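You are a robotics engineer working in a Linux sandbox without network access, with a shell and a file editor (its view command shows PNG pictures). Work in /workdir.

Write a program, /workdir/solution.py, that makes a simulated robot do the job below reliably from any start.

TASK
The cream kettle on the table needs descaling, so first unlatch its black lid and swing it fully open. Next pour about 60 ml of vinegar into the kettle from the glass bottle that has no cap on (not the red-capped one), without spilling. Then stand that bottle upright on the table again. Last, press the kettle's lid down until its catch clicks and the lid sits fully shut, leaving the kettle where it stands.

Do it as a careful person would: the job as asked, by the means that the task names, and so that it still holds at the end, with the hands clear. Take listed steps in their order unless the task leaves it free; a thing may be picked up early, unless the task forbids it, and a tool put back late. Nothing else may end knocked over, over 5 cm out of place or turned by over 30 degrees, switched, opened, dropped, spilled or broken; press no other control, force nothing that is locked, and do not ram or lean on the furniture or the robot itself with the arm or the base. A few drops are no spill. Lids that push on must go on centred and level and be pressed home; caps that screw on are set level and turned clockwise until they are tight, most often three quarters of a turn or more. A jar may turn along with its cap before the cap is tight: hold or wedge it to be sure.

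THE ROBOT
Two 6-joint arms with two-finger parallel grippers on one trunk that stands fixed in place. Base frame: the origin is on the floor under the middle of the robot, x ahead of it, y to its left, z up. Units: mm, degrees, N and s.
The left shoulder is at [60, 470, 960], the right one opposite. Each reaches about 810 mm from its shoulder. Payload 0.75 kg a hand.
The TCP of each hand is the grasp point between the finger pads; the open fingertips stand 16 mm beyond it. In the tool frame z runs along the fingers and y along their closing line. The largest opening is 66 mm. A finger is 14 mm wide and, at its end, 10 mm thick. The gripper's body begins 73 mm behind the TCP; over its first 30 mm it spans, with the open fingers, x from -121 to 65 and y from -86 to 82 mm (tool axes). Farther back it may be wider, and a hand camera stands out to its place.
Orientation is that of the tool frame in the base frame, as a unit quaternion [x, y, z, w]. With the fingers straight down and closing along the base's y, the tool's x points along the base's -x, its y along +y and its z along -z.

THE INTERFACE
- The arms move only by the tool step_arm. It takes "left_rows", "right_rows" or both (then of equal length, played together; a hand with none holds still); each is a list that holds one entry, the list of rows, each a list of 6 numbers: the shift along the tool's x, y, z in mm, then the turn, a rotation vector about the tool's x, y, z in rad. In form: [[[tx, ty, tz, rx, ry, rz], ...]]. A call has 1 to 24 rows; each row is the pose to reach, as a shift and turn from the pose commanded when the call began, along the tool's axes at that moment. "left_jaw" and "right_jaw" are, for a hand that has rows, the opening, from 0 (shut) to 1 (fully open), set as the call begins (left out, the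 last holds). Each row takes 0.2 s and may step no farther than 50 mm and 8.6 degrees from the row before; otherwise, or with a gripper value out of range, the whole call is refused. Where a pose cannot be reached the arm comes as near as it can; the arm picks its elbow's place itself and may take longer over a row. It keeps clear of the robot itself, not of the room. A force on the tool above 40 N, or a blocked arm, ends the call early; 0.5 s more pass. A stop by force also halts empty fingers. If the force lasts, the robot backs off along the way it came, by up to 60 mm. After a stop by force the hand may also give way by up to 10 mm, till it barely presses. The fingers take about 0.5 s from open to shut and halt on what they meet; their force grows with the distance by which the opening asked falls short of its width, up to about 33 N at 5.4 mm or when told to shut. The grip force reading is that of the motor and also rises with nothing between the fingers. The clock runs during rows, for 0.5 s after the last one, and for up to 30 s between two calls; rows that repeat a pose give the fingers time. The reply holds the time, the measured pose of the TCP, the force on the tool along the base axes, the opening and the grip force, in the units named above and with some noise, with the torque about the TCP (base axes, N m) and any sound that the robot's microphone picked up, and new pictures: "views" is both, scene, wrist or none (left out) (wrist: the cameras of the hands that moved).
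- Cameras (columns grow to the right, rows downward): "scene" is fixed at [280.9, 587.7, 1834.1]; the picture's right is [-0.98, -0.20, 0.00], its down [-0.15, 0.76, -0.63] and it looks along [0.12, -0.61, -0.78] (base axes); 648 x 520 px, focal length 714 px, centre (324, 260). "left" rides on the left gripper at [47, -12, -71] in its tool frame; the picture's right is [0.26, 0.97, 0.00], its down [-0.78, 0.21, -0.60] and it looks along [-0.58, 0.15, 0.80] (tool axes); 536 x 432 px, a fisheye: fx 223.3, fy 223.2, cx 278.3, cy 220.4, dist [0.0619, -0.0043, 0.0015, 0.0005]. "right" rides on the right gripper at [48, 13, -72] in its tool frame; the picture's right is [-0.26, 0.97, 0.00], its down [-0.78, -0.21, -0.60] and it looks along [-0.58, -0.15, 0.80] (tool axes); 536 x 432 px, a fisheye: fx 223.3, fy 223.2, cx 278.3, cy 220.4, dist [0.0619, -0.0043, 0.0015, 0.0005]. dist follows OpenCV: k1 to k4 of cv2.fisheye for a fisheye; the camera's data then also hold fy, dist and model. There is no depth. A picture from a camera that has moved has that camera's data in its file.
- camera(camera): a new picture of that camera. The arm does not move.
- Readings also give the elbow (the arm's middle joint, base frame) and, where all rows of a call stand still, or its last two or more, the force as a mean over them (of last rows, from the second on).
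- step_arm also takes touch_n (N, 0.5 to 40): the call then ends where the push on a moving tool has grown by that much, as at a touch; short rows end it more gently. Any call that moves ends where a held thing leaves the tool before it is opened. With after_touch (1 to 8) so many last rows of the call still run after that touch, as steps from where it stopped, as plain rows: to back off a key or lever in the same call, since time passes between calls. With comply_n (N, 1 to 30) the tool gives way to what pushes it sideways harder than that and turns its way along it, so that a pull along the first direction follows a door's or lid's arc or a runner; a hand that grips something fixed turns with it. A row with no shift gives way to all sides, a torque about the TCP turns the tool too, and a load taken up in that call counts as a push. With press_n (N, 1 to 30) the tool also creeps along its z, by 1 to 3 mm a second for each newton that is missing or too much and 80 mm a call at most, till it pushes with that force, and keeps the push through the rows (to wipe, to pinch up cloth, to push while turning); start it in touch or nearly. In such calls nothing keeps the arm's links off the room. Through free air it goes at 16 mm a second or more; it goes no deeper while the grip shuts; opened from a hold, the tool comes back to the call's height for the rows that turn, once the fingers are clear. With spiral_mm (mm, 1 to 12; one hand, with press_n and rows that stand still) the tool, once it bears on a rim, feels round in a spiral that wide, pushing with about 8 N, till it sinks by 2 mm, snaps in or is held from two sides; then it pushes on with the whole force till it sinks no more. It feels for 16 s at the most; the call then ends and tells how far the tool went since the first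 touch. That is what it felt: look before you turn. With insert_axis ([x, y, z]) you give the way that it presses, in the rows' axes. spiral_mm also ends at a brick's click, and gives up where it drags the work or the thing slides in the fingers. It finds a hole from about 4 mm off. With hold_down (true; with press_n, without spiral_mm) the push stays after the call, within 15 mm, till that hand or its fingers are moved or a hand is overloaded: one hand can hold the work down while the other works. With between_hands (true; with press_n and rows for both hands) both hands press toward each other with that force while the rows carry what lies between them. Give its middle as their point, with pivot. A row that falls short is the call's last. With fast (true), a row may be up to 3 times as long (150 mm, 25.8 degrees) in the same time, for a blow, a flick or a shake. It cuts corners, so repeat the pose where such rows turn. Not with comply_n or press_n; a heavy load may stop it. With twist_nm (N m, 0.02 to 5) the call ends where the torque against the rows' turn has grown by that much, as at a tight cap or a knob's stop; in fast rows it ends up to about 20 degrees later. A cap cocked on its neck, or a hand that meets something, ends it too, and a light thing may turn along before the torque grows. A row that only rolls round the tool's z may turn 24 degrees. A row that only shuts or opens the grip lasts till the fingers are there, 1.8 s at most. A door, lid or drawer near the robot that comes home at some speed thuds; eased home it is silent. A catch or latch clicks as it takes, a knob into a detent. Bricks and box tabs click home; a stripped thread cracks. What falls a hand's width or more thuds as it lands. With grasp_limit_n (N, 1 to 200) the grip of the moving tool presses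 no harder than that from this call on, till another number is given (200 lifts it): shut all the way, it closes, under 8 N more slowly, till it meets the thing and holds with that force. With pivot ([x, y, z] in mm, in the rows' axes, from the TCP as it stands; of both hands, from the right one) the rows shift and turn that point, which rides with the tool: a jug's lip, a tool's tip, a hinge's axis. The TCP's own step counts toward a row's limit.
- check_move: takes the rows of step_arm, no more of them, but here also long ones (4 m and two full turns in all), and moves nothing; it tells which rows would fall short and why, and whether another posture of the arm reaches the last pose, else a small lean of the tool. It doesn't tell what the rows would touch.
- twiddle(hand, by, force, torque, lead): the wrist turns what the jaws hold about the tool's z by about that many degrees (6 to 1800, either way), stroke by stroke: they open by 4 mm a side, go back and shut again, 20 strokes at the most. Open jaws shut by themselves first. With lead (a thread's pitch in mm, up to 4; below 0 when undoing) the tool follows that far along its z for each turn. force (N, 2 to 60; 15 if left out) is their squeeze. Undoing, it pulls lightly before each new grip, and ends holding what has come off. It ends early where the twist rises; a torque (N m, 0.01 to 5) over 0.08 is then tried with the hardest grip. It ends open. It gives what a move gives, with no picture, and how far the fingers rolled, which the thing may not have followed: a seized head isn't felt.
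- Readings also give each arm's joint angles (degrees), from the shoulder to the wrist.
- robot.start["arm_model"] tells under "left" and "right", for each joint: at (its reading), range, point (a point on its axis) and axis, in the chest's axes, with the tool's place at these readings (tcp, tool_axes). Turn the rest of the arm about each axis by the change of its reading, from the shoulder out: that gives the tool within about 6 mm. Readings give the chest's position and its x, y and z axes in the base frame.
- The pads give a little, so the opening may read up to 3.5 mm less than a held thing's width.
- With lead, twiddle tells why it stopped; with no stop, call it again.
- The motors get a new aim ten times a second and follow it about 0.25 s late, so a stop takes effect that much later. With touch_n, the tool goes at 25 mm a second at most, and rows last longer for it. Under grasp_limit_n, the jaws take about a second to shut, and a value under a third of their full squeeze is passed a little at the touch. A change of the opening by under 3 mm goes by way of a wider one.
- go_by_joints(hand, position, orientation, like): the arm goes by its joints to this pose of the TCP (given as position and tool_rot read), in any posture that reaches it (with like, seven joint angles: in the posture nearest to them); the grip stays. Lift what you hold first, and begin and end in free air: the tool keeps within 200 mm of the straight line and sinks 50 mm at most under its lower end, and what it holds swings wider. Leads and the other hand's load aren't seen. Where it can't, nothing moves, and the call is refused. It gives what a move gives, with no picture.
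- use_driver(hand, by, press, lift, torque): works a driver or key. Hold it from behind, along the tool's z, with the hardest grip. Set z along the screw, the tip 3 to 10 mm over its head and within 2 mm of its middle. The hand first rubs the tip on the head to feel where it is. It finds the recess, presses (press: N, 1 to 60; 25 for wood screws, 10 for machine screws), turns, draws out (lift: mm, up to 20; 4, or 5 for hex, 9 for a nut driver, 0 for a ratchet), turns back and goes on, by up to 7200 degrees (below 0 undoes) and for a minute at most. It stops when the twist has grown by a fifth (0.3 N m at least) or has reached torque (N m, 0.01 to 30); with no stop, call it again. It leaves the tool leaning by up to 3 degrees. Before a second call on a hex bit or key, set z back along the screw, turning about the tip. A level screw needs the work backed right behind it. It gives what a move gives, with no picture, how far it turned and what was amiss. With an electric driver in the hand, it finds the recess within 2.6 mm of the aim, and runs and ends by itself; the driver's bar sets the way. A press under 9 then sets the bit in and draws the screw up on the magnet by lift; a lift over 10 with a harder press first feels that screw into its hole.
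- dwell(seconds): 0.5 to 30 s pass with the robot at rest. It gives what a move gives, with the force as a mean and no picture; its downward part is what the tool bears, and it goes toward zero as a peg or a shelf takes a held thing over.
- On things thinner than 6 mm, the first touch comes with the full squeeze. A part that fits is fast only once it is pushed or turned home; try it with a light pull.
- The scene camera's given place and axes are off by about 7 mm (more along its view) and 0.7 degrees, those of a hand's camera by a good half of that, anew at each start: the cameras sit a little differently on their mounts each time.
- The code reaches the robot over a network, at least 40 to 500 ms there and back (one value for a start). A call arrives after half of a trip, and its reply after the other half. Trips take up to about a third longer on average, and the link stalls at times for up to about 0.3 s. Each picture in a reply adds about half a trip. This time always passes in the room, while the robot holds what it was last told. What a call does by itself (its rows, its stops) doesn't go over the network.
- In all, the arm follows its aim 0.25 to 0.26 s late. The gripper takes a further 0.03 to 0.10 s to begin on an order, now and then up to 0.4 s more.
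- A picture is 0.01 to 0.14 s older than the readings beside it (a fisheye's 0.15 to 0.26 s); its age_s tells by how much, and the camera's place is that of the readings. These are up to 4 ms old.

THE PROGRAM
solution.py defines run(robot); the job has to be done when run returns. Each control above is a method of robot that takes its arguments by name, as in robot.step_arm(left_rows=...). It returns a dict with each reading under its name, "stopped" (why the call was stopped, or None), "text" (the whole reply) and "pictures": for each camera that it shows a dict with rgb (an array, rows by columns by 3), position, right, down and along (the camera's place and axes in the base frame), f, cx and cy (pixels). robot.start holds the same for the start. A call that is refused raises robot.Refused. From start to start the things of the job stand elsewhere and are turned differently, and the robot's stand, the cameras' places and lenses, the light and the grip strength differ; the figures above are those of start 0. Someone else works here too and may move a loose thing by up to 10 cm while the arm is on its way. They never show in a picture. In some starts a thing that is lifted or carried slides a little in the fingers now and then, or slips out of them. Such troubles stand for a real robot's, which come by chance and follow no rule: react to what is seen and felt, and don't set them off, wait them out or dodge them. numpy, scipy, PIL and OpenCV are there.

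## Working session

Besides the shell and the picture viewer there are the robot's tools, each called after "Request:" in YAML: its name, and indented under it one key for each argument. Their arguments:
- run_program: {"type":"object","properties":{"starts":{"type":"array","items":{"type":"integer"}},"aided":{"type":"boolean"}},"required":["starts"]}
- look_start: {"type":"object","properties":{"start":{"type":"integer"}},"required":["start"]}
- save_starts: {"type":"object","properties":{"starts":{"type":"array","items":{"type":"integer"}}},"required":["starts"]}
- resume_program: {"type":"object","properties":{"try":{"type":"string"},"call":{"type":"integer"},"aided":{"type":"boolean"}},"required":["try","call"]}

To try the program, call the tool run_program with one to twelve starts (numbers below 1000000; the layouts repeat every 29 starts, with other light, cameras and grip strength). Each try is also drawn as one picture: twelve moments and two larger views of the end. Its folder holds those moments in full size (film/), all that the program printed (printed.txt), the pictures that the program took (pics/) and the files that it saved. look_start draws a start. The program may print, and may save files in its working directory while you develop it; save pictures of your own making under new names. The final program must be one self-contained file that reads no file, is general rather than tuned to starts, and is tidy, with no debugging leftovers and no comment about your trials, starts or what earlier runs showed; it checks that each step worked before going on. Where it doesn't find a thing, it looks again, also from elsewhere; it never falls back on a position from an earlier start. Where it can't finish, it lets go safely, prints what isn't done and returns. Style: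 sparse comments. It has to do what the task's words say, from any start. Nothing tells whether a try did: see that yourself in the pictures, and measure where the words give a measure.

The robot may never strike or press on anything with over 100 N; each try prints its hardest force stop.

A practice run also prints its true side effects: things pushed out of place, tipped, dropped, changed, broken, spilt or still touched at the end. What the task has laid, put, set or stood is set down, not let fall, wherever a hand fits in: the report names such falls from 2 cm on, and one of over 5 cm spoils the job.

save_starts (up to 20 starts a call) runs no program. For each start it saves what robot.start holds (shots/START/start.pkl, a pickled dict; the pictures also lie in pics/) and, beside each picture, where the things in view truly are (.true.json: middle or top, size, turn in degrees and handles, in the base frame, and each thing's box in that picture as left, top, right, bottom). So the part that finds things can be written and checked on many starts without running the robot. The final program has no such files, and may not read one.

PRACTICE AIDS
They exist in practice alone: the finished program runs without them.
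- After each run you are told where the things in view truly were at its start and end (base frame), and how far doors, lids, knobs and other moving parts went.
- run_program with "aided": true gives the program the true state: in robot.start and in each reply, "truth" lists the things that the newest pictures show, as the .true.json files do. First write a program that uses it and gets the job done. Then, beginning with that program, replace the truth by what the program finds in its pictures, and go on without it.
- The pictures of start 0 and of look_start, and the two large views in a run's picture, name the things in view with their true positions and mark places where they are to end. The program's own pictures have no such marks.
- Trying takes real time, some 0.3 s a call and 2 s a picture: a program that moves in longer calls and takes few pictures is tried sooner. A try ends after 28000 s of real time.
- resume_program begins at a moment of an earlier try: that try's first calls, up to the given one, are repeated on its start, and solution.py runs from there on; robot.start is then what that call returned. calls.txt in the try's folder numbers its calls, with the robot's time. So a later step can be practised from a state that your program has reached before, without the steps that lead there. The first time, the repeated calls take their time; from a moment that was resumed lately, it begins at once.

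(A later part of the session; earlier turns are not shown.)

```bash
cd /workdir; cat src/h_job.py | head -300
```

```text
# ---- The job ----

WANTED_ML, ML_PER_MM = 60.0, math.pi * Bottle.bore ** 2 / 1000
ML_PER_DEGREE, FIRST_TILT, LAST_TILT = 15.8, 83.7, 93.0
NEAR, FAR = [4, 4, 4, 1.5, 1.5, 1.5, 0, 0, 0], [11, 11, 11, 3, 3, 3, 0, 0, 0]


def need(plan, what):
    if not plan:
        raise Trouble('cannot reach ' + what)
    return plan


def slide(before, after):
    """The slide and turn between the flat pads that lead from one pose in the hand to another."""
    D = after @ inv(before)
    return np.r_[D[:3, 3], np.degrees(rotvec(D[:3, :3]))] * [1, 0, 1, 0, 1, 0]


class Job:
    def __init__(self, robot):
        self.robot, self.arms = robot, {side: Arm(robot, side) for side in SHOULDER}
        self.world = World({side: arm.lens for side, arm in self.arms.items()})
        self.kettle, self.bottle = self.world.kettle, self.world.bottle
        self.located = self.opened = self.gauged = self.shut = self.parked = self.upset = False
        self.standing, self.full, self.poured, self.pours, self.tilt = True, None, 0.0, 0, None
        self.pour_plan = self.gauge_plan = self.aimed = self.watched = self.busy = None
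        self.stood = self.unladen = self.gripped = None
        self.way_back, self.poor_views, self.poor_grasps, self.poor_pours = [], [], [], []

    def other(self, arm):
        return self.arms['left' if arm.side == 'right' else 'right']

    def others(self, arm):
        return self.world.whole_arm(self.other(arm).side, self.other(arm).q)

    def go(self, arm, q, **options):
        for last_try in (False, False, True):
            try:
                if options or np.abs(q - arm.q).max() > 2:
                    arm.run(timed(route(self.world, arm.side, arm.q, q, self.others(arm))), **options)
                return
            except Astray:
                if last_try:
                    raise

    def park(self):
        for arm in sorted(self.arms.values(), key=lambda arm: -arm.at[2, 3]):
            if arm.side != self.world.holder:
                self.go(arm, arm.home)

    # Looking

    def scene(self):
        return View(self.robot.camera(camera='scene')['pictures']['scene'])

    def views(self):
        """Pictures of the table, from more and more places."""
        yield self.scene()
        for x, y, z, azimuth, dip in ((300, 330, 1240, 35, 65), (330, 130, 1220, 50, 55), (200, 200, 1220, 10, 55)):
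            for arm in self.arms.values():
                sign = 1 if arm.side == 'left' else -1
                if not self.world.holder or arm.side != self.world.holder and y > 300:
                    self.go(arm, postures(arm.side, pose(tool_axes(-sign * azimuth, dip), [x, sign * y, z]))[0])
                    yield arm.look()
                    self.go(arm, arm.home)
            yield self.scene()

    def locate(self):
        missing = [self.kettle] + [self.bottle] * (not self.world.holder)
        for view in self.views():
            for thing in missing[:]:
                if thing is self.kettle:
                    fit = max(find_kettle(view, 0.0), find_kettle(view, OPEN), key=merit)
                else:
                    fit = find_bottle(view, thing.setting)
                    if merit(fit) < SURE:
                        fit = max(fit, *(find_bottle(view, thing.setting - less) for less in (9, 18, 27)), key=merit)
                show(fit, 'locate')
                if merit(fit) > SURE:
                    thing.place = fit.place
                    thing.setting = lid_seen(fit, thing.setting) if thing is self.kettle else fit.setting0
                    missing.remove(thing)
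            if not missing:
                self.located, self.standing = True, not self.world.holder
                return self.park()
        raise Trouble('cannot find the ' + missing[0].shape.name)

    def unseen(self, arm, what):
        """Note the place as a poor one to look from, and drop the plan that led there."""
        self.poor_views.append(arm.at[:3, 3])
        if self.gauged:
            self.pour_plan = None
        else:
            self.gauge_plan = None
        return Unseen('the %s hand cannot see the %s' % (arm.side, what))

    def sight(self, arm, thing):
        """The first look from a new posture. The thing may have been moved since it was last seen."""
        view, is_kettle = arm.look(), thing is self.kettle
        fit = Fit(view, thing.shape, thing.place, thing.setting, HAND_ERROR + [14, 14, 1.5 * is_kettle, 0]).search()
        show(fit, 'sight')
        if fit.merit < SURE:
            find = find_kettle if is_kettle else find_bottle
            fit = max(fit, find(view, thing.setting, thing.place[:2, 3] + [[-135], [135]]), key=merit)
            show(fit, 'wide')
        if fit.merit < LIKELY:
            raise self.unseen(arm, thing.shape.name)
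        thing.place, thing.seen = fit.place, view.body @ fit.held
        if is_kettle and lid_seen(fit, thing.setting) != thing.setting:
            thing.setting = OPEN - thing.setting
            raise Trouble('the lid is not as it was left')
        return fit

    def track(self, arm, thing, wide=False):
        """Look again at a thing that this hand has just seen; after a long move the readings are farther off."""
        view, place = arm.look(), thing.seen
        if wide:
            place = view.body @ Fit(view, thing.shape, place, thing.setting, [*FAR, 0]).search(8, 12000).held
        fit = Fit(view, thing.shape, place, thing.setting, [*NEAR, 0]).search()
        show(fit, 'track')
        if fit.merit < LEAST:
            raise Trouble('lost sight of the ' + thing.shape.name)
        thing.seen = view.body @ fit.held

    def close_in(self, arm, thing, target, stops):
        """Approach along the fingers, looking at each stop; target gives the pose so far short of the thing."""
        self.busy = arm
        for back in stops:
            arm.move(target(back), 10 if back < 30 else 20, within=1.5 if back < 30 else 3)
            self.track(arm, thing)
        if gap(arm.at, target(0))[0] > 2:
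            arm.move(target(0), 8, within=2)

    def back_off(self, arm, opening, mm):
        if arm.opening < opening - 2:
            arm.relax()
            arm.grip(opening)
        for step in (35, mm - 35):
            arm.move(leaned(arm.side, arm.at @ shift(0, 0, -step)), 12)
        self.busy = None

    # The lid

    def take_knob(self):
        """One hand takes the knob while the other watches the kettle."""
        world, kettle = self.world, self.kettle
        for _ in range(4):
            cost, (side, how, qs) = need(plan_lid(world, kettle.setting, self.poor_grasps), 'the knob')
            trace('lid plan', cost, side, how)
            arm, before = self.arms[side], kettle.place
            watcher = self.other(arm)
            self.park()
            watch = plan_lid_watch(world, side, watcher.side, qs, self.poor_views)
            self.poor_grasps.append(forward(side, qs[0])[0][:3, 3])
            self.go(watcher, need(watch, 'a view of the lid')[1])
            self.go(arm, qs[0], opening=KNOB_OPENING)
            self.sight(watcher, kettle)
            self.watched = kettle.seen
            self.sight(arm, kettle)
            plan = plan_lid(world, kettle.setting, [], [(side, how)])
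            if plan and plan[0] < cost + 8 and gap(before, kettle.place)[0] < 45:
                break
        else:
            raise Trouble('no steady way to the knob')
        grasp = knob_grasp(*how)
        self.close_in(arm, kettle, lambda back: at_knob(side, kettle.seen, grasp, kettle.setting, back), (45, 22, 0))
        arm.grip(0, KNOB_GRIP)
        if not 17 < arm.opening < 28:
            raise Trouble('missed the knob')
        return arm, grasp

    def watch_lid(self, watcher, lid, held=True):
        """The kettle and the angle of its lid, as the watching hand sees them now. Let go, it is open or shut."""
        view, spread = watcher.look(), [3, 3, 2, 1, 1, 2.5, 0, 0, 0, 4]
        view = view.about(self.watched @ shift(0, 0, 80), view.body @ view.mount)
        fit = Fit(view, Kettle, self.watched, lid, spread).search()
        if not held and lid_seen(fit, lid) != lid:
            fit = Fit(view, Kettle, self.watched, OPEN - lid, spread).search()
        show(fit, 'watch')
        if fit.merit < LIKELY:
            raise self.unseen(watcher, 'lid')
        self.watched = view.body @ fit.held
        return fit.setting

    def swing(self, arm, grasp, end):
        """Carry the knob round the hinge. The readings drift on the way, so each step starts from what is seen."""
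        kettle, stood = self.kettle, self.watched
        knob = apply(inv(arm.at) @ kettle.seen @ lid_frame(kettle.setting), KNOB)
        lid = kettle.setting
        for _ in range(12):
            lid, gained = kettle.setting, kettle.setting - lid
            if lid > OPEN - (7 if gained < 2 else 1.5) if end > 40 else lid < 3.5:
                return
            K = shift(*apply(arm.at, knob) - apply(kettle.place @ lid_frame(lid), KNOB)) @ kettle.place
            offset, steps = inv(at_knob(arm.side, K, grasp, lid)) @ arm.at, math.ceil(abs(end - lid) / 13)
            dragged = K[:3, :3] @ (apply(inv(stood) @ self.watched, HINGE) - HINGE) * (steps > 1)
            path = [shift(*-0.5 * s * dragged) @ at_knob(arm.side, K, grasp, lid + s * (end - lid) / steps) @ offset
                    for s in np.linspace(0, 1, 7)[1:]]
            arm.glide([leaned(arm.side, T) for T in path], learn=0)
            meant = np.clip(lid + (end - lid) / steps, 0, OPEN)
            seen = self.watch_lid(self.other(arm), meant)
            kettle.setting = min(seen, meant + 2) if end > 40 else max(seen, meant - 2)
            trace('swung', round(meant), 'seen', round(seen, 1), 'dragged', (apply(inv(stood) @ self.watched, HINGE) - HINGE).round(1), arm.opening, truth('kettle lid').get('now'), [truth('kettle').get(k) for k in ('centre', 'yaw', 'tilt')])
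            if arm.opening < 12 or abs(seen - meant) > 20:
                break
        raise Trouble('the lid does not follow the hand')

    def let_go_of_knob(self, arm, lid):
        """Returns the lid's angle as seen afterwards. A finger caught under the knob would drag the kettle along."""
        arm.relax()
        for force in (5, 2, 1) if lid else ():
            arm.grip(0, force)
            trace('eased', force, arm.opening)
        start, stood = arm.at, self.watched
        for opening, aside in ((56, 0), (66, 9), (66, -9)):
            arm.grip(opening)
            trace('let go', (inv(start) @ arm.at)[:3, 3].round(1))
            for back in (0, 28)[not aside:]:
                arm.move(leaned(arm.side, start @ shift(0, aside, -back)), 8)
            with contextlib.suppress(Unseen):
                self.watch_lid(self.other(arm), lid, held=False)
                if gap(stood, self.watched)[0] < 9:
                    break
            arm.move(start, 8)
            self.watched = stood
        self.back_off(arm, opening, 45)
        lid = self.watch_lid(self.other(arm), lid, held=False)
        self.kettle.setting, self.located = OPEN * (lid > 40), False
        return lid

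    def open_lid(self):
        arm, grasp = self.take_knob()
        self.swing(arm, grasp, SWING)
        arm.heard = ''
        if self.let_go_of_knob(arm, OPEN) < OPEN - 8 or 'click' in arm.heard:
            raise Trouble('the lid did not stay open')
        self.opened, self.poor_grasps = True, []
        self.park()

    def shut_lid(self):
        arm, grasp = self.take_knob()
        arm.heard, was_open = '', self.kettle.setting > 40
        self.swing(arm, grasp, -1.0)
        rest = arm.aim
        with contextlib.suppress(Overload):
            for depth in range(1, 13 if was_open else 7):
                clicked = 'click' in arm.heard
                arm.send([shift(0, 0, -3 * depth) @ rest] * 2)
                trace('press', depth, arm.at[:3, 3].round(1), arm.force, truth('kettle lid').get('now'))
                if clicked and depth >= 3:
                    break
        if self.let_go_of_knob(arm, 0.0) > 3 or was_open and 'click' not in arm.heard:
            raise Trouble('the catch did not take')
        self.shut = True

    # The bottle

    def take_bottle(self):
        world, bottle = self.world, self.bottle
        for _ in range(4):
            side = 'right' if plan_pick(world, 'right') else 'left'
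            arm, before = self.arms[side], bottle.place
            azimuth, q = need(plan_pick(world, side), 'the bottle')[1]
            above = plan_overlook(world, side, azimuth, q, self.others(arm), self.poor_views)
            self.go(arm, need(above, 'a view of the bottle')[1], opening=66)
            if capped(self.sight(arm, bottle)):
                raise Trouble('that bottle has a cap on')
            if gap(before, bottle.place)[0] < 45:
                break
        azimuth, q = need(plan_pick(world, side), 'the bottle')[1]
        self.go(arm, q)
        self.track(arm, bottle, wide=True)
        self.close_in(arm, bottle, lambda back: at_bottle(bottle.seen, azimuth, back), (65, 40, 25, 12, 0))
        arm.grip(0)
        if not 52 < arm.opening < 62:
            raise Trouble('missed the bottle')
        world.load, world.holder = self.load_seen(arm, inv(arm.at) @ bottle.seen), side
        self.stood, self.unladen, self.gripped = arm.at @ world.load, (arm.trim.copy(), arm.q), (world.load, arm.opening)
        self.gauge_plan = self.aimed = self.busy = None
        self.standing = False
        arm.trim += [0, -0.6, 0, 0, -0.3, 0]
        arm.move(shift(0, 0, 70) @ arm.at, 8)
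        self.slid(arm)

    def load_seen(self, arm, load):
        """The bottle's pose in the hand, as that hand's own camera sees it."""
        view = arm.look()

        def fitted(held):
            return Fit(view, Bottle, view.body @ held, -1, [6, 1, 3, 1, 3, 1, 0, 0, 0, 0]).search(tries=3000)

        if arm.opening < 50:
            # The fingers have slid up to where the bottle is as narrow as their opening.
            z, r = np.array(Bottle.wall[:0:-1]).T
            load = load @ shift(0, 0, inv(load)[2, 3] - min(np.interp(arm.opening / 2, r, z) + 6, 156))
        fit = fitted(load)
        if fit.merit < SURE or arm.opening < 50:
```

```bash
cd /workdir; cat src/h_job.py | tail -n +301; cat work/dev.py; cat work/s.sh work/p.sh
```

```text
            fit = max(fit, *(fitted(nudge([mm, 0, 0, 0, deg, 0]) @ load) for mm in (-16, 0, 16) for deg in (-24, -12, 0, 12, 24)),
                      key=merit)
        fit = fitted(fit.held)
        show(fit, 'load')
        return fit.held if fit.merit > LIKELY else load

    def slid(self, arm):
        """See whether the bottle has slid in the fingers, and allow for it."""
        if arm.opening < 20:
            raise Trouble('the bottle has left the fingers')
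        change = slide(self.world.load, self.load_seen(arm, self.world.load))
        trace('slid', change.round(1), 'in all', slide(self.gripped[0], self.world.load).round(1), arm.opening)
        if np.linalg.norm(change / [5, 1, 3, 1, 2.5, 1]) > 1:
            self.world.load, self.gauge_plan = nudge(change) @ self.world.load, None
            return True

    def barely_held(self):
        return self.arms[self.world.holder].opening < self.gripped[1] - 3

    def needs_new_grip(self):
        return self.barely_held() or self.gauged and np.any(np.abs(slide(self.gripped[0], self.world.load))[::2] > [15, 10, 10])

    def read_level(self, arm, watcher):
        """Hold the bottle upright before the other hand's camera."""
        world = self.world
        for _ in range(3):
            self.gauge_plan = self.gauge_plan or plan_gauge(world, arm.side, watcher.side, self.poor_views)
            holding, watching = need(self.gauge_plan, 'a view of the vinegar')[1]
            self.go(arm, holding)
            if not self.slid(arm):
                break
        self.go(watcher, watching)
        view, B = watcher.look(), arm.at @ world.load
        view = view.about(B @ shift(0, 0, 90), view.body @ view.mount)
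        fit = Fit(view, Bottle, B, -1, [12, 12, 12, 3, 3, 0, 0, 0, 0, 0]).search()
        show(fit, 'gauge', vinegar_level(fit))
        return vinegar_level(fit) if fit.merit > SURE else None

    def gauge(self):
        """See how much has left the bottle. A level that comes as a surprise needs a second view to confirm it."""
        arm, doubted = self.arms[self.world.holder], []
        watcher, last = self.other(arm), (self.full or FULL) - self.poured / ML_PER_MM
        for _ in range(4):
            level = self.read_level(arm, watcher)
            if level and (not self.full or level < last + 6):
                if -2.5 < last - level < (32 if self.full else 2.5) or any(abs(level - other) < 2 for other in doubted):
                    break
                doubted.append(level)
            trouble = self.unseen(watcher, 'vinegar')
            trace('doubted', level)
        else:
            raise trouble
        self.full, self.bottle.setting, self.gauged = self.full or level, level, True
        self.poured = (self.full - level) * ML_PER_MM
        trace('GAUGED %.1f mm, %.1f ml after tilt' % (level, self.poured), self.tilt)

    def take_aim(self, arm, watcher):
        """The other hand sees the bottle and the kettle together, which tells where the kettle is for this arm."""
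        view, K, B = watcher.look(), self.kettle.place, arm.at @ self.world.load
        kettle = Fit(view, Kettle, self.watched, OPEN, [*NEAR, 0]).search()
        expected = K @ inv(self.aimed) @ B
        view = view.about(expected @ shift(0, 0, 120), K @ inv(kettle.in_camera(kettle.x)))
        bottle = Fit(view, Bottle, expected, -1, [9, 9, 9, 2.5, 2.5, 0, 0, 0, 0, 0]).search()
        show(kettle, 'aim')
        show(bottle, 'aim')
        if min(kettle.merit, bottle.merit) < LIKELY:
            raise self.unseen(watcher, 'bottle over the kettle')
        trace('AIM tilt', round(math.degrees(math.acos(min(1, (inv(K) @ view.body @ bottle.held)[2, 2]))), 1), 'true', true_tilt())
        return B @ inv(view.body @ bottle.held) @ K

    def get_ready_to_pour(self, arm, watcher):
        """Post the other hand, see that the kettle is where the plan has it, and bring the bottle beside it."""
        world, kettle = self.world, self.kettle
        for _ in range(4):
            if not self.pour_plan or self.pour_plan[0] is not arm:
                how, qs = need(plan_pour(world, arm.side, arm.q, self.poor_pours), 'the kettle with the bottle')[1]
                watch = plan_watch(world, arm.side, watcher.side, how, qs, self.poor_views)
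                self.pour_plan = arm, how, qs[0], need(watch, 'a view of the kettle')[1], kettle.place
                self.aimed = self.tilt = None
                trace('pour plan', how, qs[0].round(), watch[0])
            _, how, q, watching, planned = self.pour_plan
            self.go(watcher, watching)
            place, seen = kettle.place, self.watched
            self.sight(watcher, kettle)
            self.watched = kettle.seen
            if self.aimed is not None and gap(seen, kettle.seen)[0] < 7:
                kettle.place = place
                break
            self.aimed = None
            if gap(planned, kettle.place)[0] < 20:
                break
            self.pour_plan = None
        else:
            raise Trouble('the kettle does not stay put')
        self.go(arm, q)
        return how

    def next_tilt(self, fresh):
        """A fresh aim may be some degrees off, so its first tilt errs on the dry side."""
        if self.tilt is None:
            return FIRST_TILT
        tilt = self.tilt + (WANTED_ML + 1 - self.poured) / ML_PER_DEGREE
        return max(FIRST_TILT, tilt - 1.3) if fresh else tilt

    def pour(self):
        """Tip the bottle a little farther than last time, and let it run till it stops."""
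        world, arm = self.world, self.arms[self.world.holder]
        watcher = self.other(arm)
        how, fresh = self.get_ready_to_pour(arm, watcher), self.aimed is None
        if fresh:
            self.aimed = self.kettle.place

        def tip(start, end, step):
            tilts = np.linspace(start, end, math.ceil(abs(end - start) / step) + 1)[1:]
            arm.glide([pouring(self.aimed, world.load, how, tilt) for tilt in tilts])
            self.way_back.append(arm.q)
            return math.degrees(math.acos(min(1, (inv(self.aimed) @ arm.at @ world.load)[2, 2])))

        def aim():
            self.slid(arm)
            seen, lip = self.take_aim(arm, watcher), arm.at @ world.load @ shift(0, 0, 183)
            miss = (lip - self.aimed @ inv(seen) @ lip)[:3, 3]
            trace('aim moves', miss.round(1), round(gap(seen, self.aimed)[1], 1))
            # Once pouring has begun the angles stay as they are, for each dose builds on the last one's tilt.
            self.aimed = seen if fresh else shift(*miss * np.clip(np.linalg.norm(miss) / 6 - 1, 0, 1)) @ self.aimed

        if fresh:
            aim()
        arm.move(pouring(self.aimed, world.load, how, 0), 10)
        self.way_back = [arm.q]
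        tip(0, 30, 5)
        tip(30, 55, 5)
        aim()
        tip(55, 72, 3)
        tip(72, 77, 2)
        aim()
        tip(76, 77, 1)
        goal, asked = self.next_tilt(fresh), 77
        self.gauged, self.pours = False, self.pours + 1
        for more in (-2, -1, -0.6, -0.3, 0, 0.2, 0.4):
            self.tilt, asked = tip(asked, goal + more, 0.5), goal + more
            trace('tilting', round(asked, 2), round(self.tilt, 2), quiet=False)
            if self.tilt > goal - 0.2:
                break
        trace('POURING', round(goal, 2), 'read', round(self.tilt, 2), 'true', true_tilt())
        self.robot.dwell(seconds=5)
        tip(asked, 74, 2)
        tip(74, 0, 5)
        self.way_back = []

    def try_pour(self):
        """A way of pouring that the arm cannot keep to is not tried again."""
        try:
            self.pour()
        except (Astray, Overload):
            if self.pour_plan:
                self.poor_pours.append(self.pour_plan[2])
            self.pour_plan = None
            raise

    def stand_bottle(self):
        """Bring the bottle back to where it stood, and lower it till the hand no longer follows."""
        world, arm = self.world, self.arms[self.world.holder]
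        trim, q = self.unladen
        self.park()
        self.slid(arm)
        x, y, height = (arm.at @ world.load - self.stood)[:3, 3]
        if math.hypot(x, y) < 30 and height < 25:
            down = shift(x, y, 0) @ self.stood @ inv(world.load)
        else:
            height = 35 if self.barely_held() else 20
            above = postures(arm.side, shift(0, 0, height + 40) @ self.stood @ inv(world.load))
            self.go(arm, nearest(need(above, 'the place of the bottle'), q))
            self.slid(arm)
            down = self.stood @ inv(world.load)
            arm.move(shift(0, 0, height + 12) @ down, 10, within=3)
        arm.move(shift(0, 0, height) @ down, 4)
        for asked in np.arange(height - 3, -36, -3):
            arm.glide([shift(0, 0, asked) @ down], learn=0)
            reached = arm.at[2, 3] - down[2, 3]
            if reached - asked > 6 + min(max(0, reached - 4) / 2, 7):
                break
        else:
            raise Trouble('the bottle does not come to stand')
        trace('set down', asked, (arm.at - down)[:3, 3].round(1), arm.force, truth('vinegar bottle'))
        self.bottle.seen, self.busy, world.holder, arm.trim = arm.at @ world.load, arm, None, trim
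        self.back_off(arm, 66, 90)
        self.track(arm, self.bottle, wide=True)
        self.standing, self.located = True, False
        self.park()

    # The whole

    def enough(self):
        return self.gauged and self.poured > WANTED_ML - 5

    def recover(self):
        """Right the bottle or let go, and clear the view."""
        world, way, self.way_back = self.world, self.way_back[::-1], []
        self.located = False
        if world.holder:
            self.arms[world.holder].read(self.robot.dwell(seconds=1))
        if world.holder and self.arms[world.holder].opening < 20:
            self.busy, world.holder = self.arms[world.holder], None
        elif way:
            arm = self.arms[world.holder]
            start = np.abs(np.array(way) - arm.q).max(1).argmin()
            arm.run(timed([arm.q] + way[start + 1:] + way[-1:], 0.6))
        if self.busy:
            arm, self.busy = self.busy, None
            self.back_off(arm, 66, 80)
        self.kettle.setting = OPEN * (self.kettle.setting > 75)
        self.park()
        self.upset = False

    def leave(self):
        self.park()
        self.parked = True

    def next_step(self):
        if self.upset:
            return self.recover
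        if self.shut or self.gauged and not self.enough() and (self.pours >= 9 or (self.tilt or 0) > LAST_TILT):
            return None
        if not self.located:
            return self.locate
        if not self.world.holder:
            return self.shut_lid if self.enough() else self.open_lid if self.kettle.setting < 40 else self.take_bottle
        if self.enough() or self.kettle.setting < 40 or self.needs_new_grip():
            return self.stand_bottle
        return self.try_pour if self.gauged else self.gauge

    def last_step(self):
        if self.upset:
            return self.recover
        return self.stand_bottle if self.world.holder else None if self.parked else self.leave

    def work(self, choose, patience):
        while patience and choose():
            try:
                trace('STEP', choose().__name__)
                choose()()
            except Trouble as trouble:
                print('Trouble:', trouble)
                self.upset, patience = True, patience - 1

    def undone(self):
        checks = {'opening the lid': self.opened or self.pours, 'pouring (%.0f ml measured)' % self.poured: self.enough(),
                  'standing the bottle': self.standing, 'shutting the lid': self.shut, 'clearing the hands': self.parked}
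        return [what for what, done in checks.items() if not done]


def run(robot):
    job = Job(robot)
    job.work(job.next_step, 10)
    job.work(job.last_step, 4)
    undone = job.undone()
    print('Not done: ' + ', '.join(undone) if undone else 'Done; poured about %.0f ml.' % job.poured)


import pickle, time
np.set_printoptions(suppress=True, linewidth=220)
LOG, SHOTS, CLOCK, FITS = [], [], [0], []
def trace(*a, quiet=False):
    quiet or _print('#%d %ds' % (len(LOG), CLOCK[0]), *a, file=_trace, flush=True)
_print, _trace = print, open('trace.txt', 'w')
def print(*a):
    trace(*a); _print(*a)
def truth(name):
    for _, _, r in LOG[::-1]:
        for t in r.get('truth') or []:
            if t['name'] == name:
                return t
    return {}
COL=[(0,0,255),(0,200,0),(255,0,255),(255,128,0)]
def show(fit, text='', level=None):
    if not fit: return
    if level: fit=copy.copy(fit); fit.setting0=level
    v=fit.view; E=moved(fit.in_camera(fit.x),fit.outline()); uv,n=v.project(E); ok=v.shows(uv)
    im=(255*(v.rgb[:,:,::-1]/255.)**.75).astype(np.uint8); lo=np.array([0,0]); uv,n,E=uv[ok],n[ok],E[ok]
    if len(uv):
        lo=np.maximum(uv.min(0)-15,0).astype(int); hi=np.minimum(uv.max(0)+15,im.shape[1::-1]).astype(int); im=im[lo[1]:hi[1],lo[0]:hi[0]]
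    sc=400/max(im.shape[:2]); im=cv2.resize(im,None,fx=sc,fy=sc,interpolation=cv2.INTER_CUBIC)
    for p,m,k in zip((uv-lo+.5)*sc-.5,n,E[:,KIND]):
        t=np.array([-m[1],m[0]])*2.2
        cv2.line(im,tuple(((p-t)*16).astype(int)),tuple(((p+t)*16).astype(int)),COL[int(k)],1,cv2.LINE_AA,4)
    im=cv2.copyMakeBorder(im,0,max(0,400-im.shape[0]),0,max(0,400-im.shape[1]),0)[:400,:400].copy()
    cv2.putText(im,'%d %s %.2f %.1f'%(len(LOG),text,fit.merit,fit.setting),(4,18),0,0.6,(0,0,255),2,cv2.LINE_AA)
    SHOTS.append(im); FITS.append(dict(call=len(LOG)-1, tag=text, shape=fit.shape.__name__, body=v.body, mount=v.mount, start=fit.start, setting0=fit.setting0, spread=fit.spread, x=fit.x, merit=fit.merit, usable=np.packbits(v.usable), fisheye=v.dist is not None))
    trace('FIT', text, fit.shape.__name__, 'merit %.2f share %.2f support %.0f' % (fit.merit, fit.share, fit.support), 'x', fit.x.round(1), 'setting %.1f' % fit.setting, 'lid', truth('kettle lid').get('now'), truth('kettle').get('centre'), truth('kettle').get('yaw'), truth('kettle').get('tilt'), truth('vinegar bottle').get('centre'), truth('vinegar bottle').get('tilt'))
class Spy:
    def __init__(self, robot):
        self.robot, self.start, self.Refused = robot, robot.start, robot.Refused
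        LOG.append(('start', {}, robot.start))
    def __getattr__(self, name):
        def call(**kw):
            r = getattr(self.robot, name)(**kw)
            LOG.append((name, kw, r)); CLOCK[0] = r.get('clock', CLOCK[0])
            if 'heard' in r['text']: trace('HEARD', [l for l in r['text'].split('\n') if 'heard' in l])
            return r
        return call
def true_tilt():
    t = truth('vinegar bottle')
    if not t: return None
    h = t['foot_top_z'][1] - t['foot_top_z'][0]
    a = np.arange(t['tilt'] - 0.5, t['tilt'] + 0.51, 0.05); r = np.radians(a)
    return t['tilt'], h, round(float(a[np.abs(183 * np.abs(np.cos(r)) + 82 * np.sin(r) - h).argmin()]), 2), t['centre']
def scene_level(v):
    f = max((find_bottle(v, lv) for lv in (55, 80)), key=merit)
    if f:
        f = Fit(v, Bottle, f.place, -1, SCENE_ERROR + [3, 3, 0, 0]).search(); f.setting0 = vinegar_level(f) or -1
    return f
_run = run
def run(robot):
    try:
        robot = Spy(robot); _run(robot)
        v = View(robot.camera(camera='scene')['pictures']['scene']); f = scene_level(v); f0 = scene_level(View(robot.start['pictures']['scene'])); show(f, 'final'); f and trace('FINAL scene level %.1f (%.2f) from %.1f: %.0f ml' % (f.setting, f.merit, f0.setting, (f0.setting - f.setting) * ML_PER_MM))
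    finally:
        slim = lambda r: dict(r, pictures={c: dict(p, rgb=None) for c, p in (r.get('pictures') or {}).items()})
        pickle.dump(([(m, kw, slim(r)) for m, kw, r in LOG], FITS), open('log.pkl', 'wb'))
        for k in range(0, len(SHOTS), 20):
            ims = SHOTS[k:k + 20]; ims += [ims[0] * 0] * (-len(ims) % 5)
            cv2.imwrite('fits%d.jpg' % (k // 20), np.vstack([np.hstack(ims[i:i + 5]) for i in range(0, len(ims), 5)]))
#!/bin/bash
# one-screen summary per try of a run
for d in $(ls -d /workdir/runs/$1_start* | sort -t t -k3 -n); do echo "== $(basename $d)"
grep -E "Trouble|STOPPED|Traceback|Error|Not done|FINAL" $(ls $d/trace.txt 2>/dev/null || ls $d/printed.txt) | cut -c1-150
grep -E "lid plan|pour plan" $(ls $d/trace.txt 2>/dev/null || ls $d/printed.txt) | sed -e 's/^#[0-9]* [0-9]*s //; s/\([0-9]\.[0-9]\)[0-9]*/\1/g; s/  */ /g' | tr '\n' ';'; echo
grep -E "GAUGED|POURING" $(ls $d/trace.txt 2>/dev/null || ls $d/printed.txt) | sed -e 's/.*GAUGED \([0-9.]*\) mm, \([-0-9.]*\) ml.*/[\1mm \2ml]/; s/.*POURING [0-9.]* read \([0-9.]*\) true ([0-9]*, [0-9.]*, \([0-9.]*\),.*/\1(\2)/; s/.*POURING \([0-9.]*\) .*/\1/' | tr '\n' ' '; echo
done
#!/bin/bash
# compact view of a run's trace: p.sh RUN width from to [all]
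d=/workdir/runs/$1; f=$(ls $d/trace.txt 2>/dev/null || ls $d/printed.txt)
awk -v a=${3:-0} -v b=${4:-9999} '/^#/{n=substr($1,2)+0} n>=a && n<=b' $f | { [ -n "$5" ] && cat || grep -v " run \(left\|right\) "; } | sed -e 's/share [0-9.]* //; s/  */ /g; s/\.0,/,/g; s/\.0\]/]/g; s/-0\. /0 /g; s/ 0\. / 0 /g; s/ 0\. / 0 /g' | cut -c1-${2:-200}
```

```bash
cd /workdir; cat src/f_world.py src/g_plan.py
```

```text
# ---- Keeping clear ----

def block(lo, hi, step=20):
    axes = [np.linspace(a, b, math.ceil((b - a) / step) + 1) for a, b in zip(lo, hi)]
    P = np.stack(np.meshgrid(*axes, indexing='ij'), -1).reshape(-1, 3)
    return P[((P == lo) | (P == hi)).sum(1) > 1]


def balls(points, radius=0.0):
    return np.column_stack([points, np.broadcast_to(radius, len(points))])


def carried(T, S):
    return balls(apply(T, S[:, :3]), S[:, 3])


def finger_balls(opening):
    return balls([[3 + k * (5.2 + 0.3 * (16 - max(z, -40))), s * (opening / 2 + out * (6 + 0.3 * (16 - z))), z]
                  for z in (16, 4, -10, -25, -40, -60) for k in (-1, 1) for s in (-1, 1) for out in (0, 1)])


PALM = balls(np.vstack([block((-30, -86, -103), (30, 86, -73)), block((30, -30, -100), (65, 30, -64)),
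                        block((-121, -22, -125), (-75, 22, -76)), block((-75, -14, -135), (-30, 14, -100))]))
OPEN_FINGERS = finger_balls(66)
POT = np.array([[0, 79], [30, 79], [190, 60], [196, 60.0]])
DOME = np.array([[194, 59], [199, 58], [204.5, 45], [207.6, 30], [209, 15.0]])
GLASS = np.array([[0, 29], [105, 29], [150, 14], [183, 16.0]])
GLASS_BALLS = balls(np.outer([15, 45, 75, 100, 125, 150, 171], UP), [31, 31, 31, 30, 25, 16, 17])


def to_plate(P):
    return np.maximum(to_revolved(P, DOME), -43 - P[:, 0])


def limbs(side, q):
    """The tool's pose, and balls round the upper arm, the forearm and the wrist."""
    T, elbow, wrist = forward(side, q)
    chain = [np.linspace(SHOULDER[side], elbow, 6)[1:], np.linspace(elbow, wrist, 8)[1:],
             apply(T, [[0, 0, -165], [0, 0, -130]])]
    return T, balls(np.vstack(chain), 42.0)


def bare_arm(side, q):
    T, links = limbs(side, q)
    return np.vstack([links, carried(T, PALM[::3]), carried(T, OPEN_FINGERS[::3])])


def between(S, others):
    return (cdist(S[:, :3], others[:, :3]) - S[:, 3:] - others[:, 3]).min()


def to_pot(P):
    handle = to_polyline(P, [[55, 0, 180], [108, 0, 177], [121, 0, 160], [126, 0, 65], [107, 0, 45], [75, 0, 37]]) - 13
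    spout = to_polyline(P, [[-45, -25, 186], [-73, 0, 188], [-45, 25, 186]]) - 9
    switch = to_polyline(P, [[35, -66, 22], [56, -106, 22]]) - 18
    return np.min([to_revolved(P, POT), handle, spout, switch], 0)


class Thing:
    """place is where it stands; seen is where the readings of the arm that last looked put it."""

    def __init__(self, shape, setting):
        self.shape, self.setting = shape, setting
        self.place = self.seen = shift(2000, 0, TABLE)


class World:
    def __init__(self, lenses):
        self.kettle, self.bottle = Thing(Kettle, 0.0), Thing(Bottle, FULL)
        self.lenses, self.holder, self.load = lenses, None, None

    def room(self, S, lid=None, ignore=''):
        """The least distance from these balls to the table, the clutter at its back and the things."""
        P, far = S[:, :3], max(self.kettle.place[0, 3], self.bottle.place[0, 3]) + 130
        d = [P[:, 2] - TABLE - 15 * (P[:, 0] < 220), np.maximum(far - P[:, 0], P[:, 2] - TABLE - 130), P[:, 0] + 100]
        if not self.holder and ignore != 'bottle':
            d.append(to_revolved(apply(inv(self.bottle.place), P), GLASS))
        d, P = np.min(d, 0), apply(inv(self.kettle.place), P)
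        near = np.linalg.norm(P - [20, 0, 160], axis=1) < 260
        if near.any():
            on_lid = apply(inv(lid_frame(self.kettle.setting if lid is None else lid)), P[near])
            lid_parts = [to_plate(on_lid), np.linalg.norm(on_lid - KNOB, axis=1) - 12] if ignore != 'lid' else []
            d[near] = np.min([d[near], to_pot(P[near])] + lid_parts, 0)
        return (d - S[:, 3]).min()

    def whole_arm(self, side, q):
        load = [carried(forward(side, q)[0] @ self.load, GLASS_BALLS + [0, 0, 0, 10])] if self.holder == side else []
        return np.vstack([bare_arm(side, q)] + load)

    def arm_room(self, side, q, others=None, lid=None, fingers=True):
        """The room round an arm and its load."""
        T, links = limbs(side, q)
        palm = carried(T, PALM)
        S = [links, palm] + [carried(T, OPEN_FINGERS)] * fingers
        if self.holder == side:
            S.append(carried(T @ self.load, GLASS_BALLS))
        S, own = np.vstack(S), between(palm, links[:11]) + 15
        return min(self.room(S, lid), own if own < 15 else 200, 200 if others is None else between(S, others) - 15)


# ---- Planning ----

REACH, SWING = 598.0, 86.0
KNOB_OPENING, KNOB_GRIP, GRIP_HEIGHT = 48.0, 12.0, 75.0


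def leaned(side, T, reach=REACH):
    """The pose, turned about the fingertips as far as it takes to bring the wrist within reach."""
    tip, length = apply(T, [0, 0, 9]), HAND + 9
    way = SHOULDER[side] - tip
    allowed = (way @ way + length ** 2 - reach ** 2) / (2 * np.linalg.norm(way) * length)
    over = math.degrees(math.acos(np.clip(-T[:3, 2] @ norm(way), -1, 1)) - math.acos(np.clip(allowed, -1, 1)))
    return T if over <= 0 else pose(p=tip) @ pose(turn(np.cross(way, T[:3, 2]), over)) @ pose(p=-tip) @ T


def tracks(side, path):
    """The ways in which an arm can follow a path, each with a cost for coming near its limits."""
    for q in postures(side, path[0], 2):
        qs = follow(side, path, q, 2, 45)
        if qs is not None:
            spare, bend = min((qs - LOW).min(), (HIGH - qs).min()), np.abs(qs[:, 4]).min()
            yield qs, max(0, 12 - spare) * 1.5 + max(0, 20 - bend) + np.abs(np.diff(qs, axis=0)).max() / 10


def cheapest(options, judge, enough=12):
    """Options come with a least cost; judge yields (further cost, plan) pairs. Returns (cost, plan) or None."""
    best, found = None, 0
    for cost, option in sorted(options, key=lambda o: o[0]):
        if best and (cost >= best[0] or found >= enough):
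            break
        for more, plan in judge(option):
            found += 1
            if not best or cost + more < best[0]:
                best = cost + more, plan
    return best


def route(world, side, q0, q1, others, wanted=45.0):
    """Corners of a free way between two postures. A held bottle stays about upright."""
    ends = [(forward(side, q)[0], world.arm_room(side, q, others) - 3) for q in (q0, q1)]

    def free(corners, wanted):
        qs = timed(corners)
        for i in np.argsort(np.abs(np.arange(len(qs)) - len(qs) / 2) % 4, kind='stable'):
            T = forward(side, qs[i])[0]
            if world.holder == side and (T @ world.load)[2, 2] < min(0.8, (ends[0][0] @ world.load)[2, 2] - 0.03):
                return False
            if world.arm_room(side, qs[i], others) < min([wanted] + [room + 0.2 * gap(T, E)[0] for E, room in ends]):
                return False
        return True

    def raised(q, mm):
        near = postures(side, leaned(side, shift(0, 0, mm) @ forward(side, q)[0], 580))
        return [nearest(near, q)] if near else []

    rng = np.random.default_rng(0)
    ways = [[q0, q1]] + [[q0] + raised(q0, a) + raised(q1, b) + [q1] for a in (0, 50, 100, 170) for b in (0, 50, 100, 170)]
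    for _ in range(250):
        scatter = rng.uniform(0.3, 1.3) * np.array([18, 18, 22, 35, 30, 35])
        vias = [q0 + u * (q1 - q0) + rng.normal(size=6) * scatter - [0, 8, 0, 0, 0, 0]
                for u in np.sort(rng.uniform(size=rng.integers(1, 3)))]
        ways.append([q0] + [np.clip(q, LOW + [8, 8, 25, 8, 8, 8], HIGH - 8) for q in vias] + [q1])
    ways = sorted((way for way in ways if all(abs(q[4]) > 10 for q in way[1:-1])), key=lambda way: len(timed(way)))
    for share in (1.0, 0.6):
        for corners in ways:
            if free(corners, wanted * share):
                return corners
    raise Astray('no free way for the %s arm' % side)


def knob_grasp(azimuth, dip, roll):
    return pose(tool_axes(azimuth, dip, roll), KNOB) @ shift(-3, 0, -9)


def at_knob(side, K, grasp, lid, back=0.0, reach=REACH):
    return leaned(side, leaned(side, K @ lid_frame(lid) @ grasp, reach) @ shift(0, 0, -back), reach)


def plan_lid(world, start, avoid, choices=None):
    """Which arm takes the knob, and how: (cost, (side, (azimuth, dip, roll), postures from 80 mm short of it on))."""
    K, end = world.kettle.place, SWING if start < 40 else 0.0
    stages = [(start, 80), (start, 35)] + [(a, 0) for a in np.linspace(start, end, 8)] + [(end, 35), (end, 70)]
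    fingers = finger_balls(26)
    options = []
    for side, how in choices or [(side, (azimuth, dip, roll)) for side in SHOULDER for azimuth in range(0, 360, 10)
                                 for dip in (15, 20, 25, 30, 40, 50, 60, 70, 80, 90) for roll in (0, 180)]:
        G = knob_grasp(*how)
        lean = max(gap(K @ lid_frame(a) @ G, at_knob(side, K, G, a, 0, REACH - 12))[1] for a in (0, SWING / 2, SWING))
        if lean < 28:
            options.append((lean + max(0, 40 - how[1]) * 0.2 + 6 * (how[1] < 50 and how[2] == 0), (side, how)))

    def judge(option):
        side, G = option[0], knob_grasp(*option[1])
        path = [at_knob(side, K, G, lid, back, REACH - 12) for lid, back in stages]
        tried = sum(np.linalg.norm(path[0][:3, 3] - place) < 30 for place in avoid)
        for qs, cost in tracks(side, path):
            room = over_lid = 200
            for (lid, _), T, q in zip(stages, path, qs):
                room = min(room, world.arm_room(side, q, lid=lid, fingers=False),
                           world.room(carried(T, OPEN_FINGERS), lid, 'lid'))
                over_lid = min(over_lid, to_plate(apply(inv(K @ lid_frame(lid)) @ T, fingers[:, :3])).min())
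                if room < 7 or over_lid < -3:
                    break
            else:
                cost += max(0, 20 - room) + 2 * max(0, 3 - over_lid) + np.ptp(qs[:, 3]) / 8
                yield cost + 12 * tried, (*option, qs)

    return cheapest(options, judge, 60)


def at_bottle(B, azimuth, back=0.0):
    return B @ pose(tool_axes(azimuth - bearing(B[:3, 0]), 12), [0, 0, GRIP_HEIGHT]) @ shift(-3, 0, 6 - back)


def plan_pick(world, side):
    """(cost, (azimuth, posture 100 mm short of the bottle))."""
    B = world.bottle.place
    ahead = bearing(B[:3, 3] - SHOULDER[side])

    def judge(azimuth):
        path = [shift(0, 0, up) @ at_bottle(B, azimuth, back) for up, back in ((0, 100), (0, 65), (0, 30), (0, 0), (40, 0), (80, 0))]
        if all(leaned(side, T, REACH - 15) is T for T in path):
            for qs, cost in tracks(side, path):
                arms = [np.vstack([links, carried(T, PALM), carried(T, OPEN_FINGERS)]) for T, links in (limbs(side, q) for q in qs)]
                room = min(world.room(S, ignore='bottle') for S in arms)
                if room > 8:
                    yield cost + max(0, 30 - room) + abs(qs[3, 3]) / 20, (azimuth, qs[0])

    return cheapest([(abs(off) / 10, ahead + off) for off in range(-80, 81, 10)], judge, 40)


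def pouring(K, load, how, tilt):
    """The tool's pose for a tilt of the bottle. It lies on that side of the kettle, at that height, spun so far."""
    side, spin, height = how
    own = load @ pose(turn(UP, bearing(inv(load)[:3, 2]) - spin))
    away = max(0.0, 1 - tilt / 70)
    middle = heading(side) * (20 + 183 - GRIP_HEIGHT + 35 * away) + UP * (height + 20 * away)
    return K @ pose(turn(UP, side) @ turn(Y, -tilt), middle) @ shift(0, 0, -GRIP_HEIGHT) @ inv(own)


def plan_pour(world, side, like, avoid):
    """(cost, (how, postures from upright to tipped)). Low pours cost least, from a bent arm and a level hand
    that does not hide the bottle from the other hand."""
    K, load, tilts = world.kettle.place, world.load, (0, 15, 30, 45, 60, 75, 92)
    hand = np.vstack([PALM, OPEN_FINGERS, carried(load, GLASS_BALLS), balls([[0, 0, -130], [0, 0, -165], [0, 0, -200]], 42)])
    options = [(0.3 * (height - 240) + 0.5 * abs(abs(spin) - 90) + 8 * (spin * SHOULDER[side][1] < 0), (at, spin, height))
               for at in range(0, 360, 10) for spin in (-120, -105, -90, -75, 75, 90, 105, 120)
               for height in range(240, 361, 10)]

    def judge(how):
        last = pouring(K, load, how, tilts[-1])
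        if leaned(side, last, REACH - 15) is not last or world.room(carried(last, hand)) < 16:
            return
        path = [pouring(K, load, how, tilt) for tilt in tilts]
        if all(leaned(side, T, REACH - 15) is T for T in path):
            for qs, cost in tracks(side, path):
                room = min(min(world.arm_room(side, q) for q in qs), min(world.room(carried(T, hand)) for T in path))
                if room >= 16 and np.abs(qs[:, 4]).min() > 16:
                    strain = max(0, 62 - qs[:, 2].min()) + np.abs(qs[0] - like).sum() / 150
                    tried = sum(np.abs(qs[0] - q).max() < 25 for q in avoid)
                    yield cost + 0.8 * max(0, 24 - room) + strain + 20 * tried, (how, qs)

    return cheapest(options, judge, 80)


def plan_view(world, side, sights, frame, others, distance, elevation, azimuths, avoid, like=np.zeros(6)):
    """A posture from which a hand has a free line to the sights, and has them and the frame in its picture.
    The azimuths, from the sights to the camera, come with their costs; avoid lists hand places that saw badly."""
    frame, lens = np.vstack([sights, frame]), world.lenses[side]
    target = (frame.min(0) + frame.max(0)) / 2
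    between_fingers = turn(X, -7 * np.sign(lens.mount[1, 3]))

    def judge(option):
        azimuth, rise, aside, roll = option
        R = tool_axes(azimuth + 180, rise, roll)
        eye = target - distance * R[:, 2]
        T = pose(R @ between_fingers @ turn(Y, aside), eye) @ shift(*-lens.mount[:3, 3])
        cut = 1 - lens.shows(lens.pixels(apply(inv(T @ lens.mount), frame))).mean()
        for q in postures(side, T, 6) if cut < 0.3 and leaned(side, T) is T else []:
            room = world.arm_room(side, q, others)
            if room > 35:
                rays = np.linspace(sights, eye, 16)[2:-2].transpose(1, 0, 2)
                hidden = np.mean([min(world.room(balls(ray)), between(balls(ray), others) - 10) < 0 for ray in rays])
                strain = np.abs(q - like)[3::2].sum() / 60 + 0.5 * max(0, 15 - abs(q[4]))
                tried = sum(np.linalg.norm(T[:3, 3] - place) < 80 for place in avoid)
                yield 40 * (hidden + cut) + 0.3 * max(0, 55 - room) + strain + 12 * tried, q

    return cheapest([(cost + 0.3 * abs(off) + abs(aside - 11) / 10, (azimuth, elevation + off, aside, roll))
                     for cost, azimuth in azimuths for off in (-14, -7, 0, 7, 14) for aside in (1, 9, 17, 25)
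                     for roll in (0, 90, 180, -90)], judge, 60)


def plan_lid_watch(world, side, watcher, qs, avoid):
    """A posture from which the other hand sees the kettle from the side while its lid swings."""
    K = world.kettle.place
    lids = np.vstack([apply(K @ lid_frame(lid), [[-35, 0, 199], [10, 0, 209]]) for lid in (0, 40, OPEN)])
    frame = apply(K, np.vstack([circle(100, -10, 8)[0], circle(80, 190, 6)[0], [[140, 0, 170], [50, 0, 320]]]))
    return plan_view(world, watcher, np.vstack([lids, apply(K, [[0, 0, 60]])]), frame,
                     np.vstack([bare_arm(side, q) for q in qs[::2]]), 340, 24,
                     [(14 * (heading(azimuth) @ K[:3, 0] + 0.3) ** 2, azimuth) for azimuth in range(0, 360, 15)], avoid)


def bottle_frame(B):
    """Points round a bottle, with room for its being elsewhere than read."""
    return apply(B, np.vstack([circle(55, -40, 6)[0], circle(55, 105, 6)[0], circle(35, 195, 6)[0]]))


def plan_overlook(world, side, azimuth, q, others, avoid):
    """A posture from which the hand that is to take the bottle looks down on it."""
    B = world.bottle.place
    return plan_view(world, side, apply(B, [[0, 0, 185]]), bottle_frame(B), others, 250, 46,
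                     [(abs(off) / 15, azimuth + 180 + off) for off in range(-60, 61, 15)], avoid, q)


def plan_watch(world, side, watcher, how, qs, avoid):
    """A posture from which the other hand sees the bottle and the kettle together all through a pour."""
    K = world.kettle.place
    upright, tipped = (pouring(K, world.load, how, tilt) @ world.load for tilt in (0, 77))
    sights = np.vstack([apply(tipped, np.outer([20, 110, 140, 165, 183], UP)), apply(K, [[0, 0, 215]])])
    frame = np.vstack([bottle_frame(upright)[6::2], bottle_frame(tipped)[6:],
                       apply(K, circle(60, 190, 6)[0]), apply(K @ lid_frame(OPEN), [KNOB, [-40, 0, 197]])])
    return plan_view(world, watcher, sights, frame, np.vstack([bare_arm(side, q) for q in qs[::2]]), 310, 28,
                     [(8 * abs(heading(azimuth) @ tipped[:3, 2]), azimuth) for azimuth in range(0, 360, 15)], avoid)


def plan_gauge(world, side, watcher, avoid):
    """(cost, (posture that holds the bottle up, posture from which the other hand looks at the vinegar))."""
    sign = 1 if side == 'right' else -1

    def judge(option):
        place, azimuth = option
        B = pose(turn(UP, azimuth - bearing(inv(world.load)[:3, 2])), place)
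        T = B @ inv(world.load)
        for q in postures(side, T, 6) if leaned(side, T) is T else []:
            if world.arm_room(side, q) > 35 and abs(q[4]) > 12 and abs(q[3]) < 100:
                view = plan_view(world, watcher, apply(B, circle(12, 62, 4)[0]), bottle_frame(B), bare_arm(side, q),
                                 220, 42, [(abs(off - 15) / 6, azimuth + sign * off) for off in range(0, 61, 15)], avoid)
                if view:
                    yield view[0], (q, view[1])

    return cheapest([(abs(x - 400) / 40 + abs(y - 150) / 30 + abs(z - 160) / 40, (np.array([x, -sign * y, TABLE + z]), sign * azimuth))
                     for x in (260, 330, 400, 470) for y in (90, 150, 210, 270) for z in (110, 160, 210, 260)
                     for azimuth in (35, 55, 75)], judge, 6)
```

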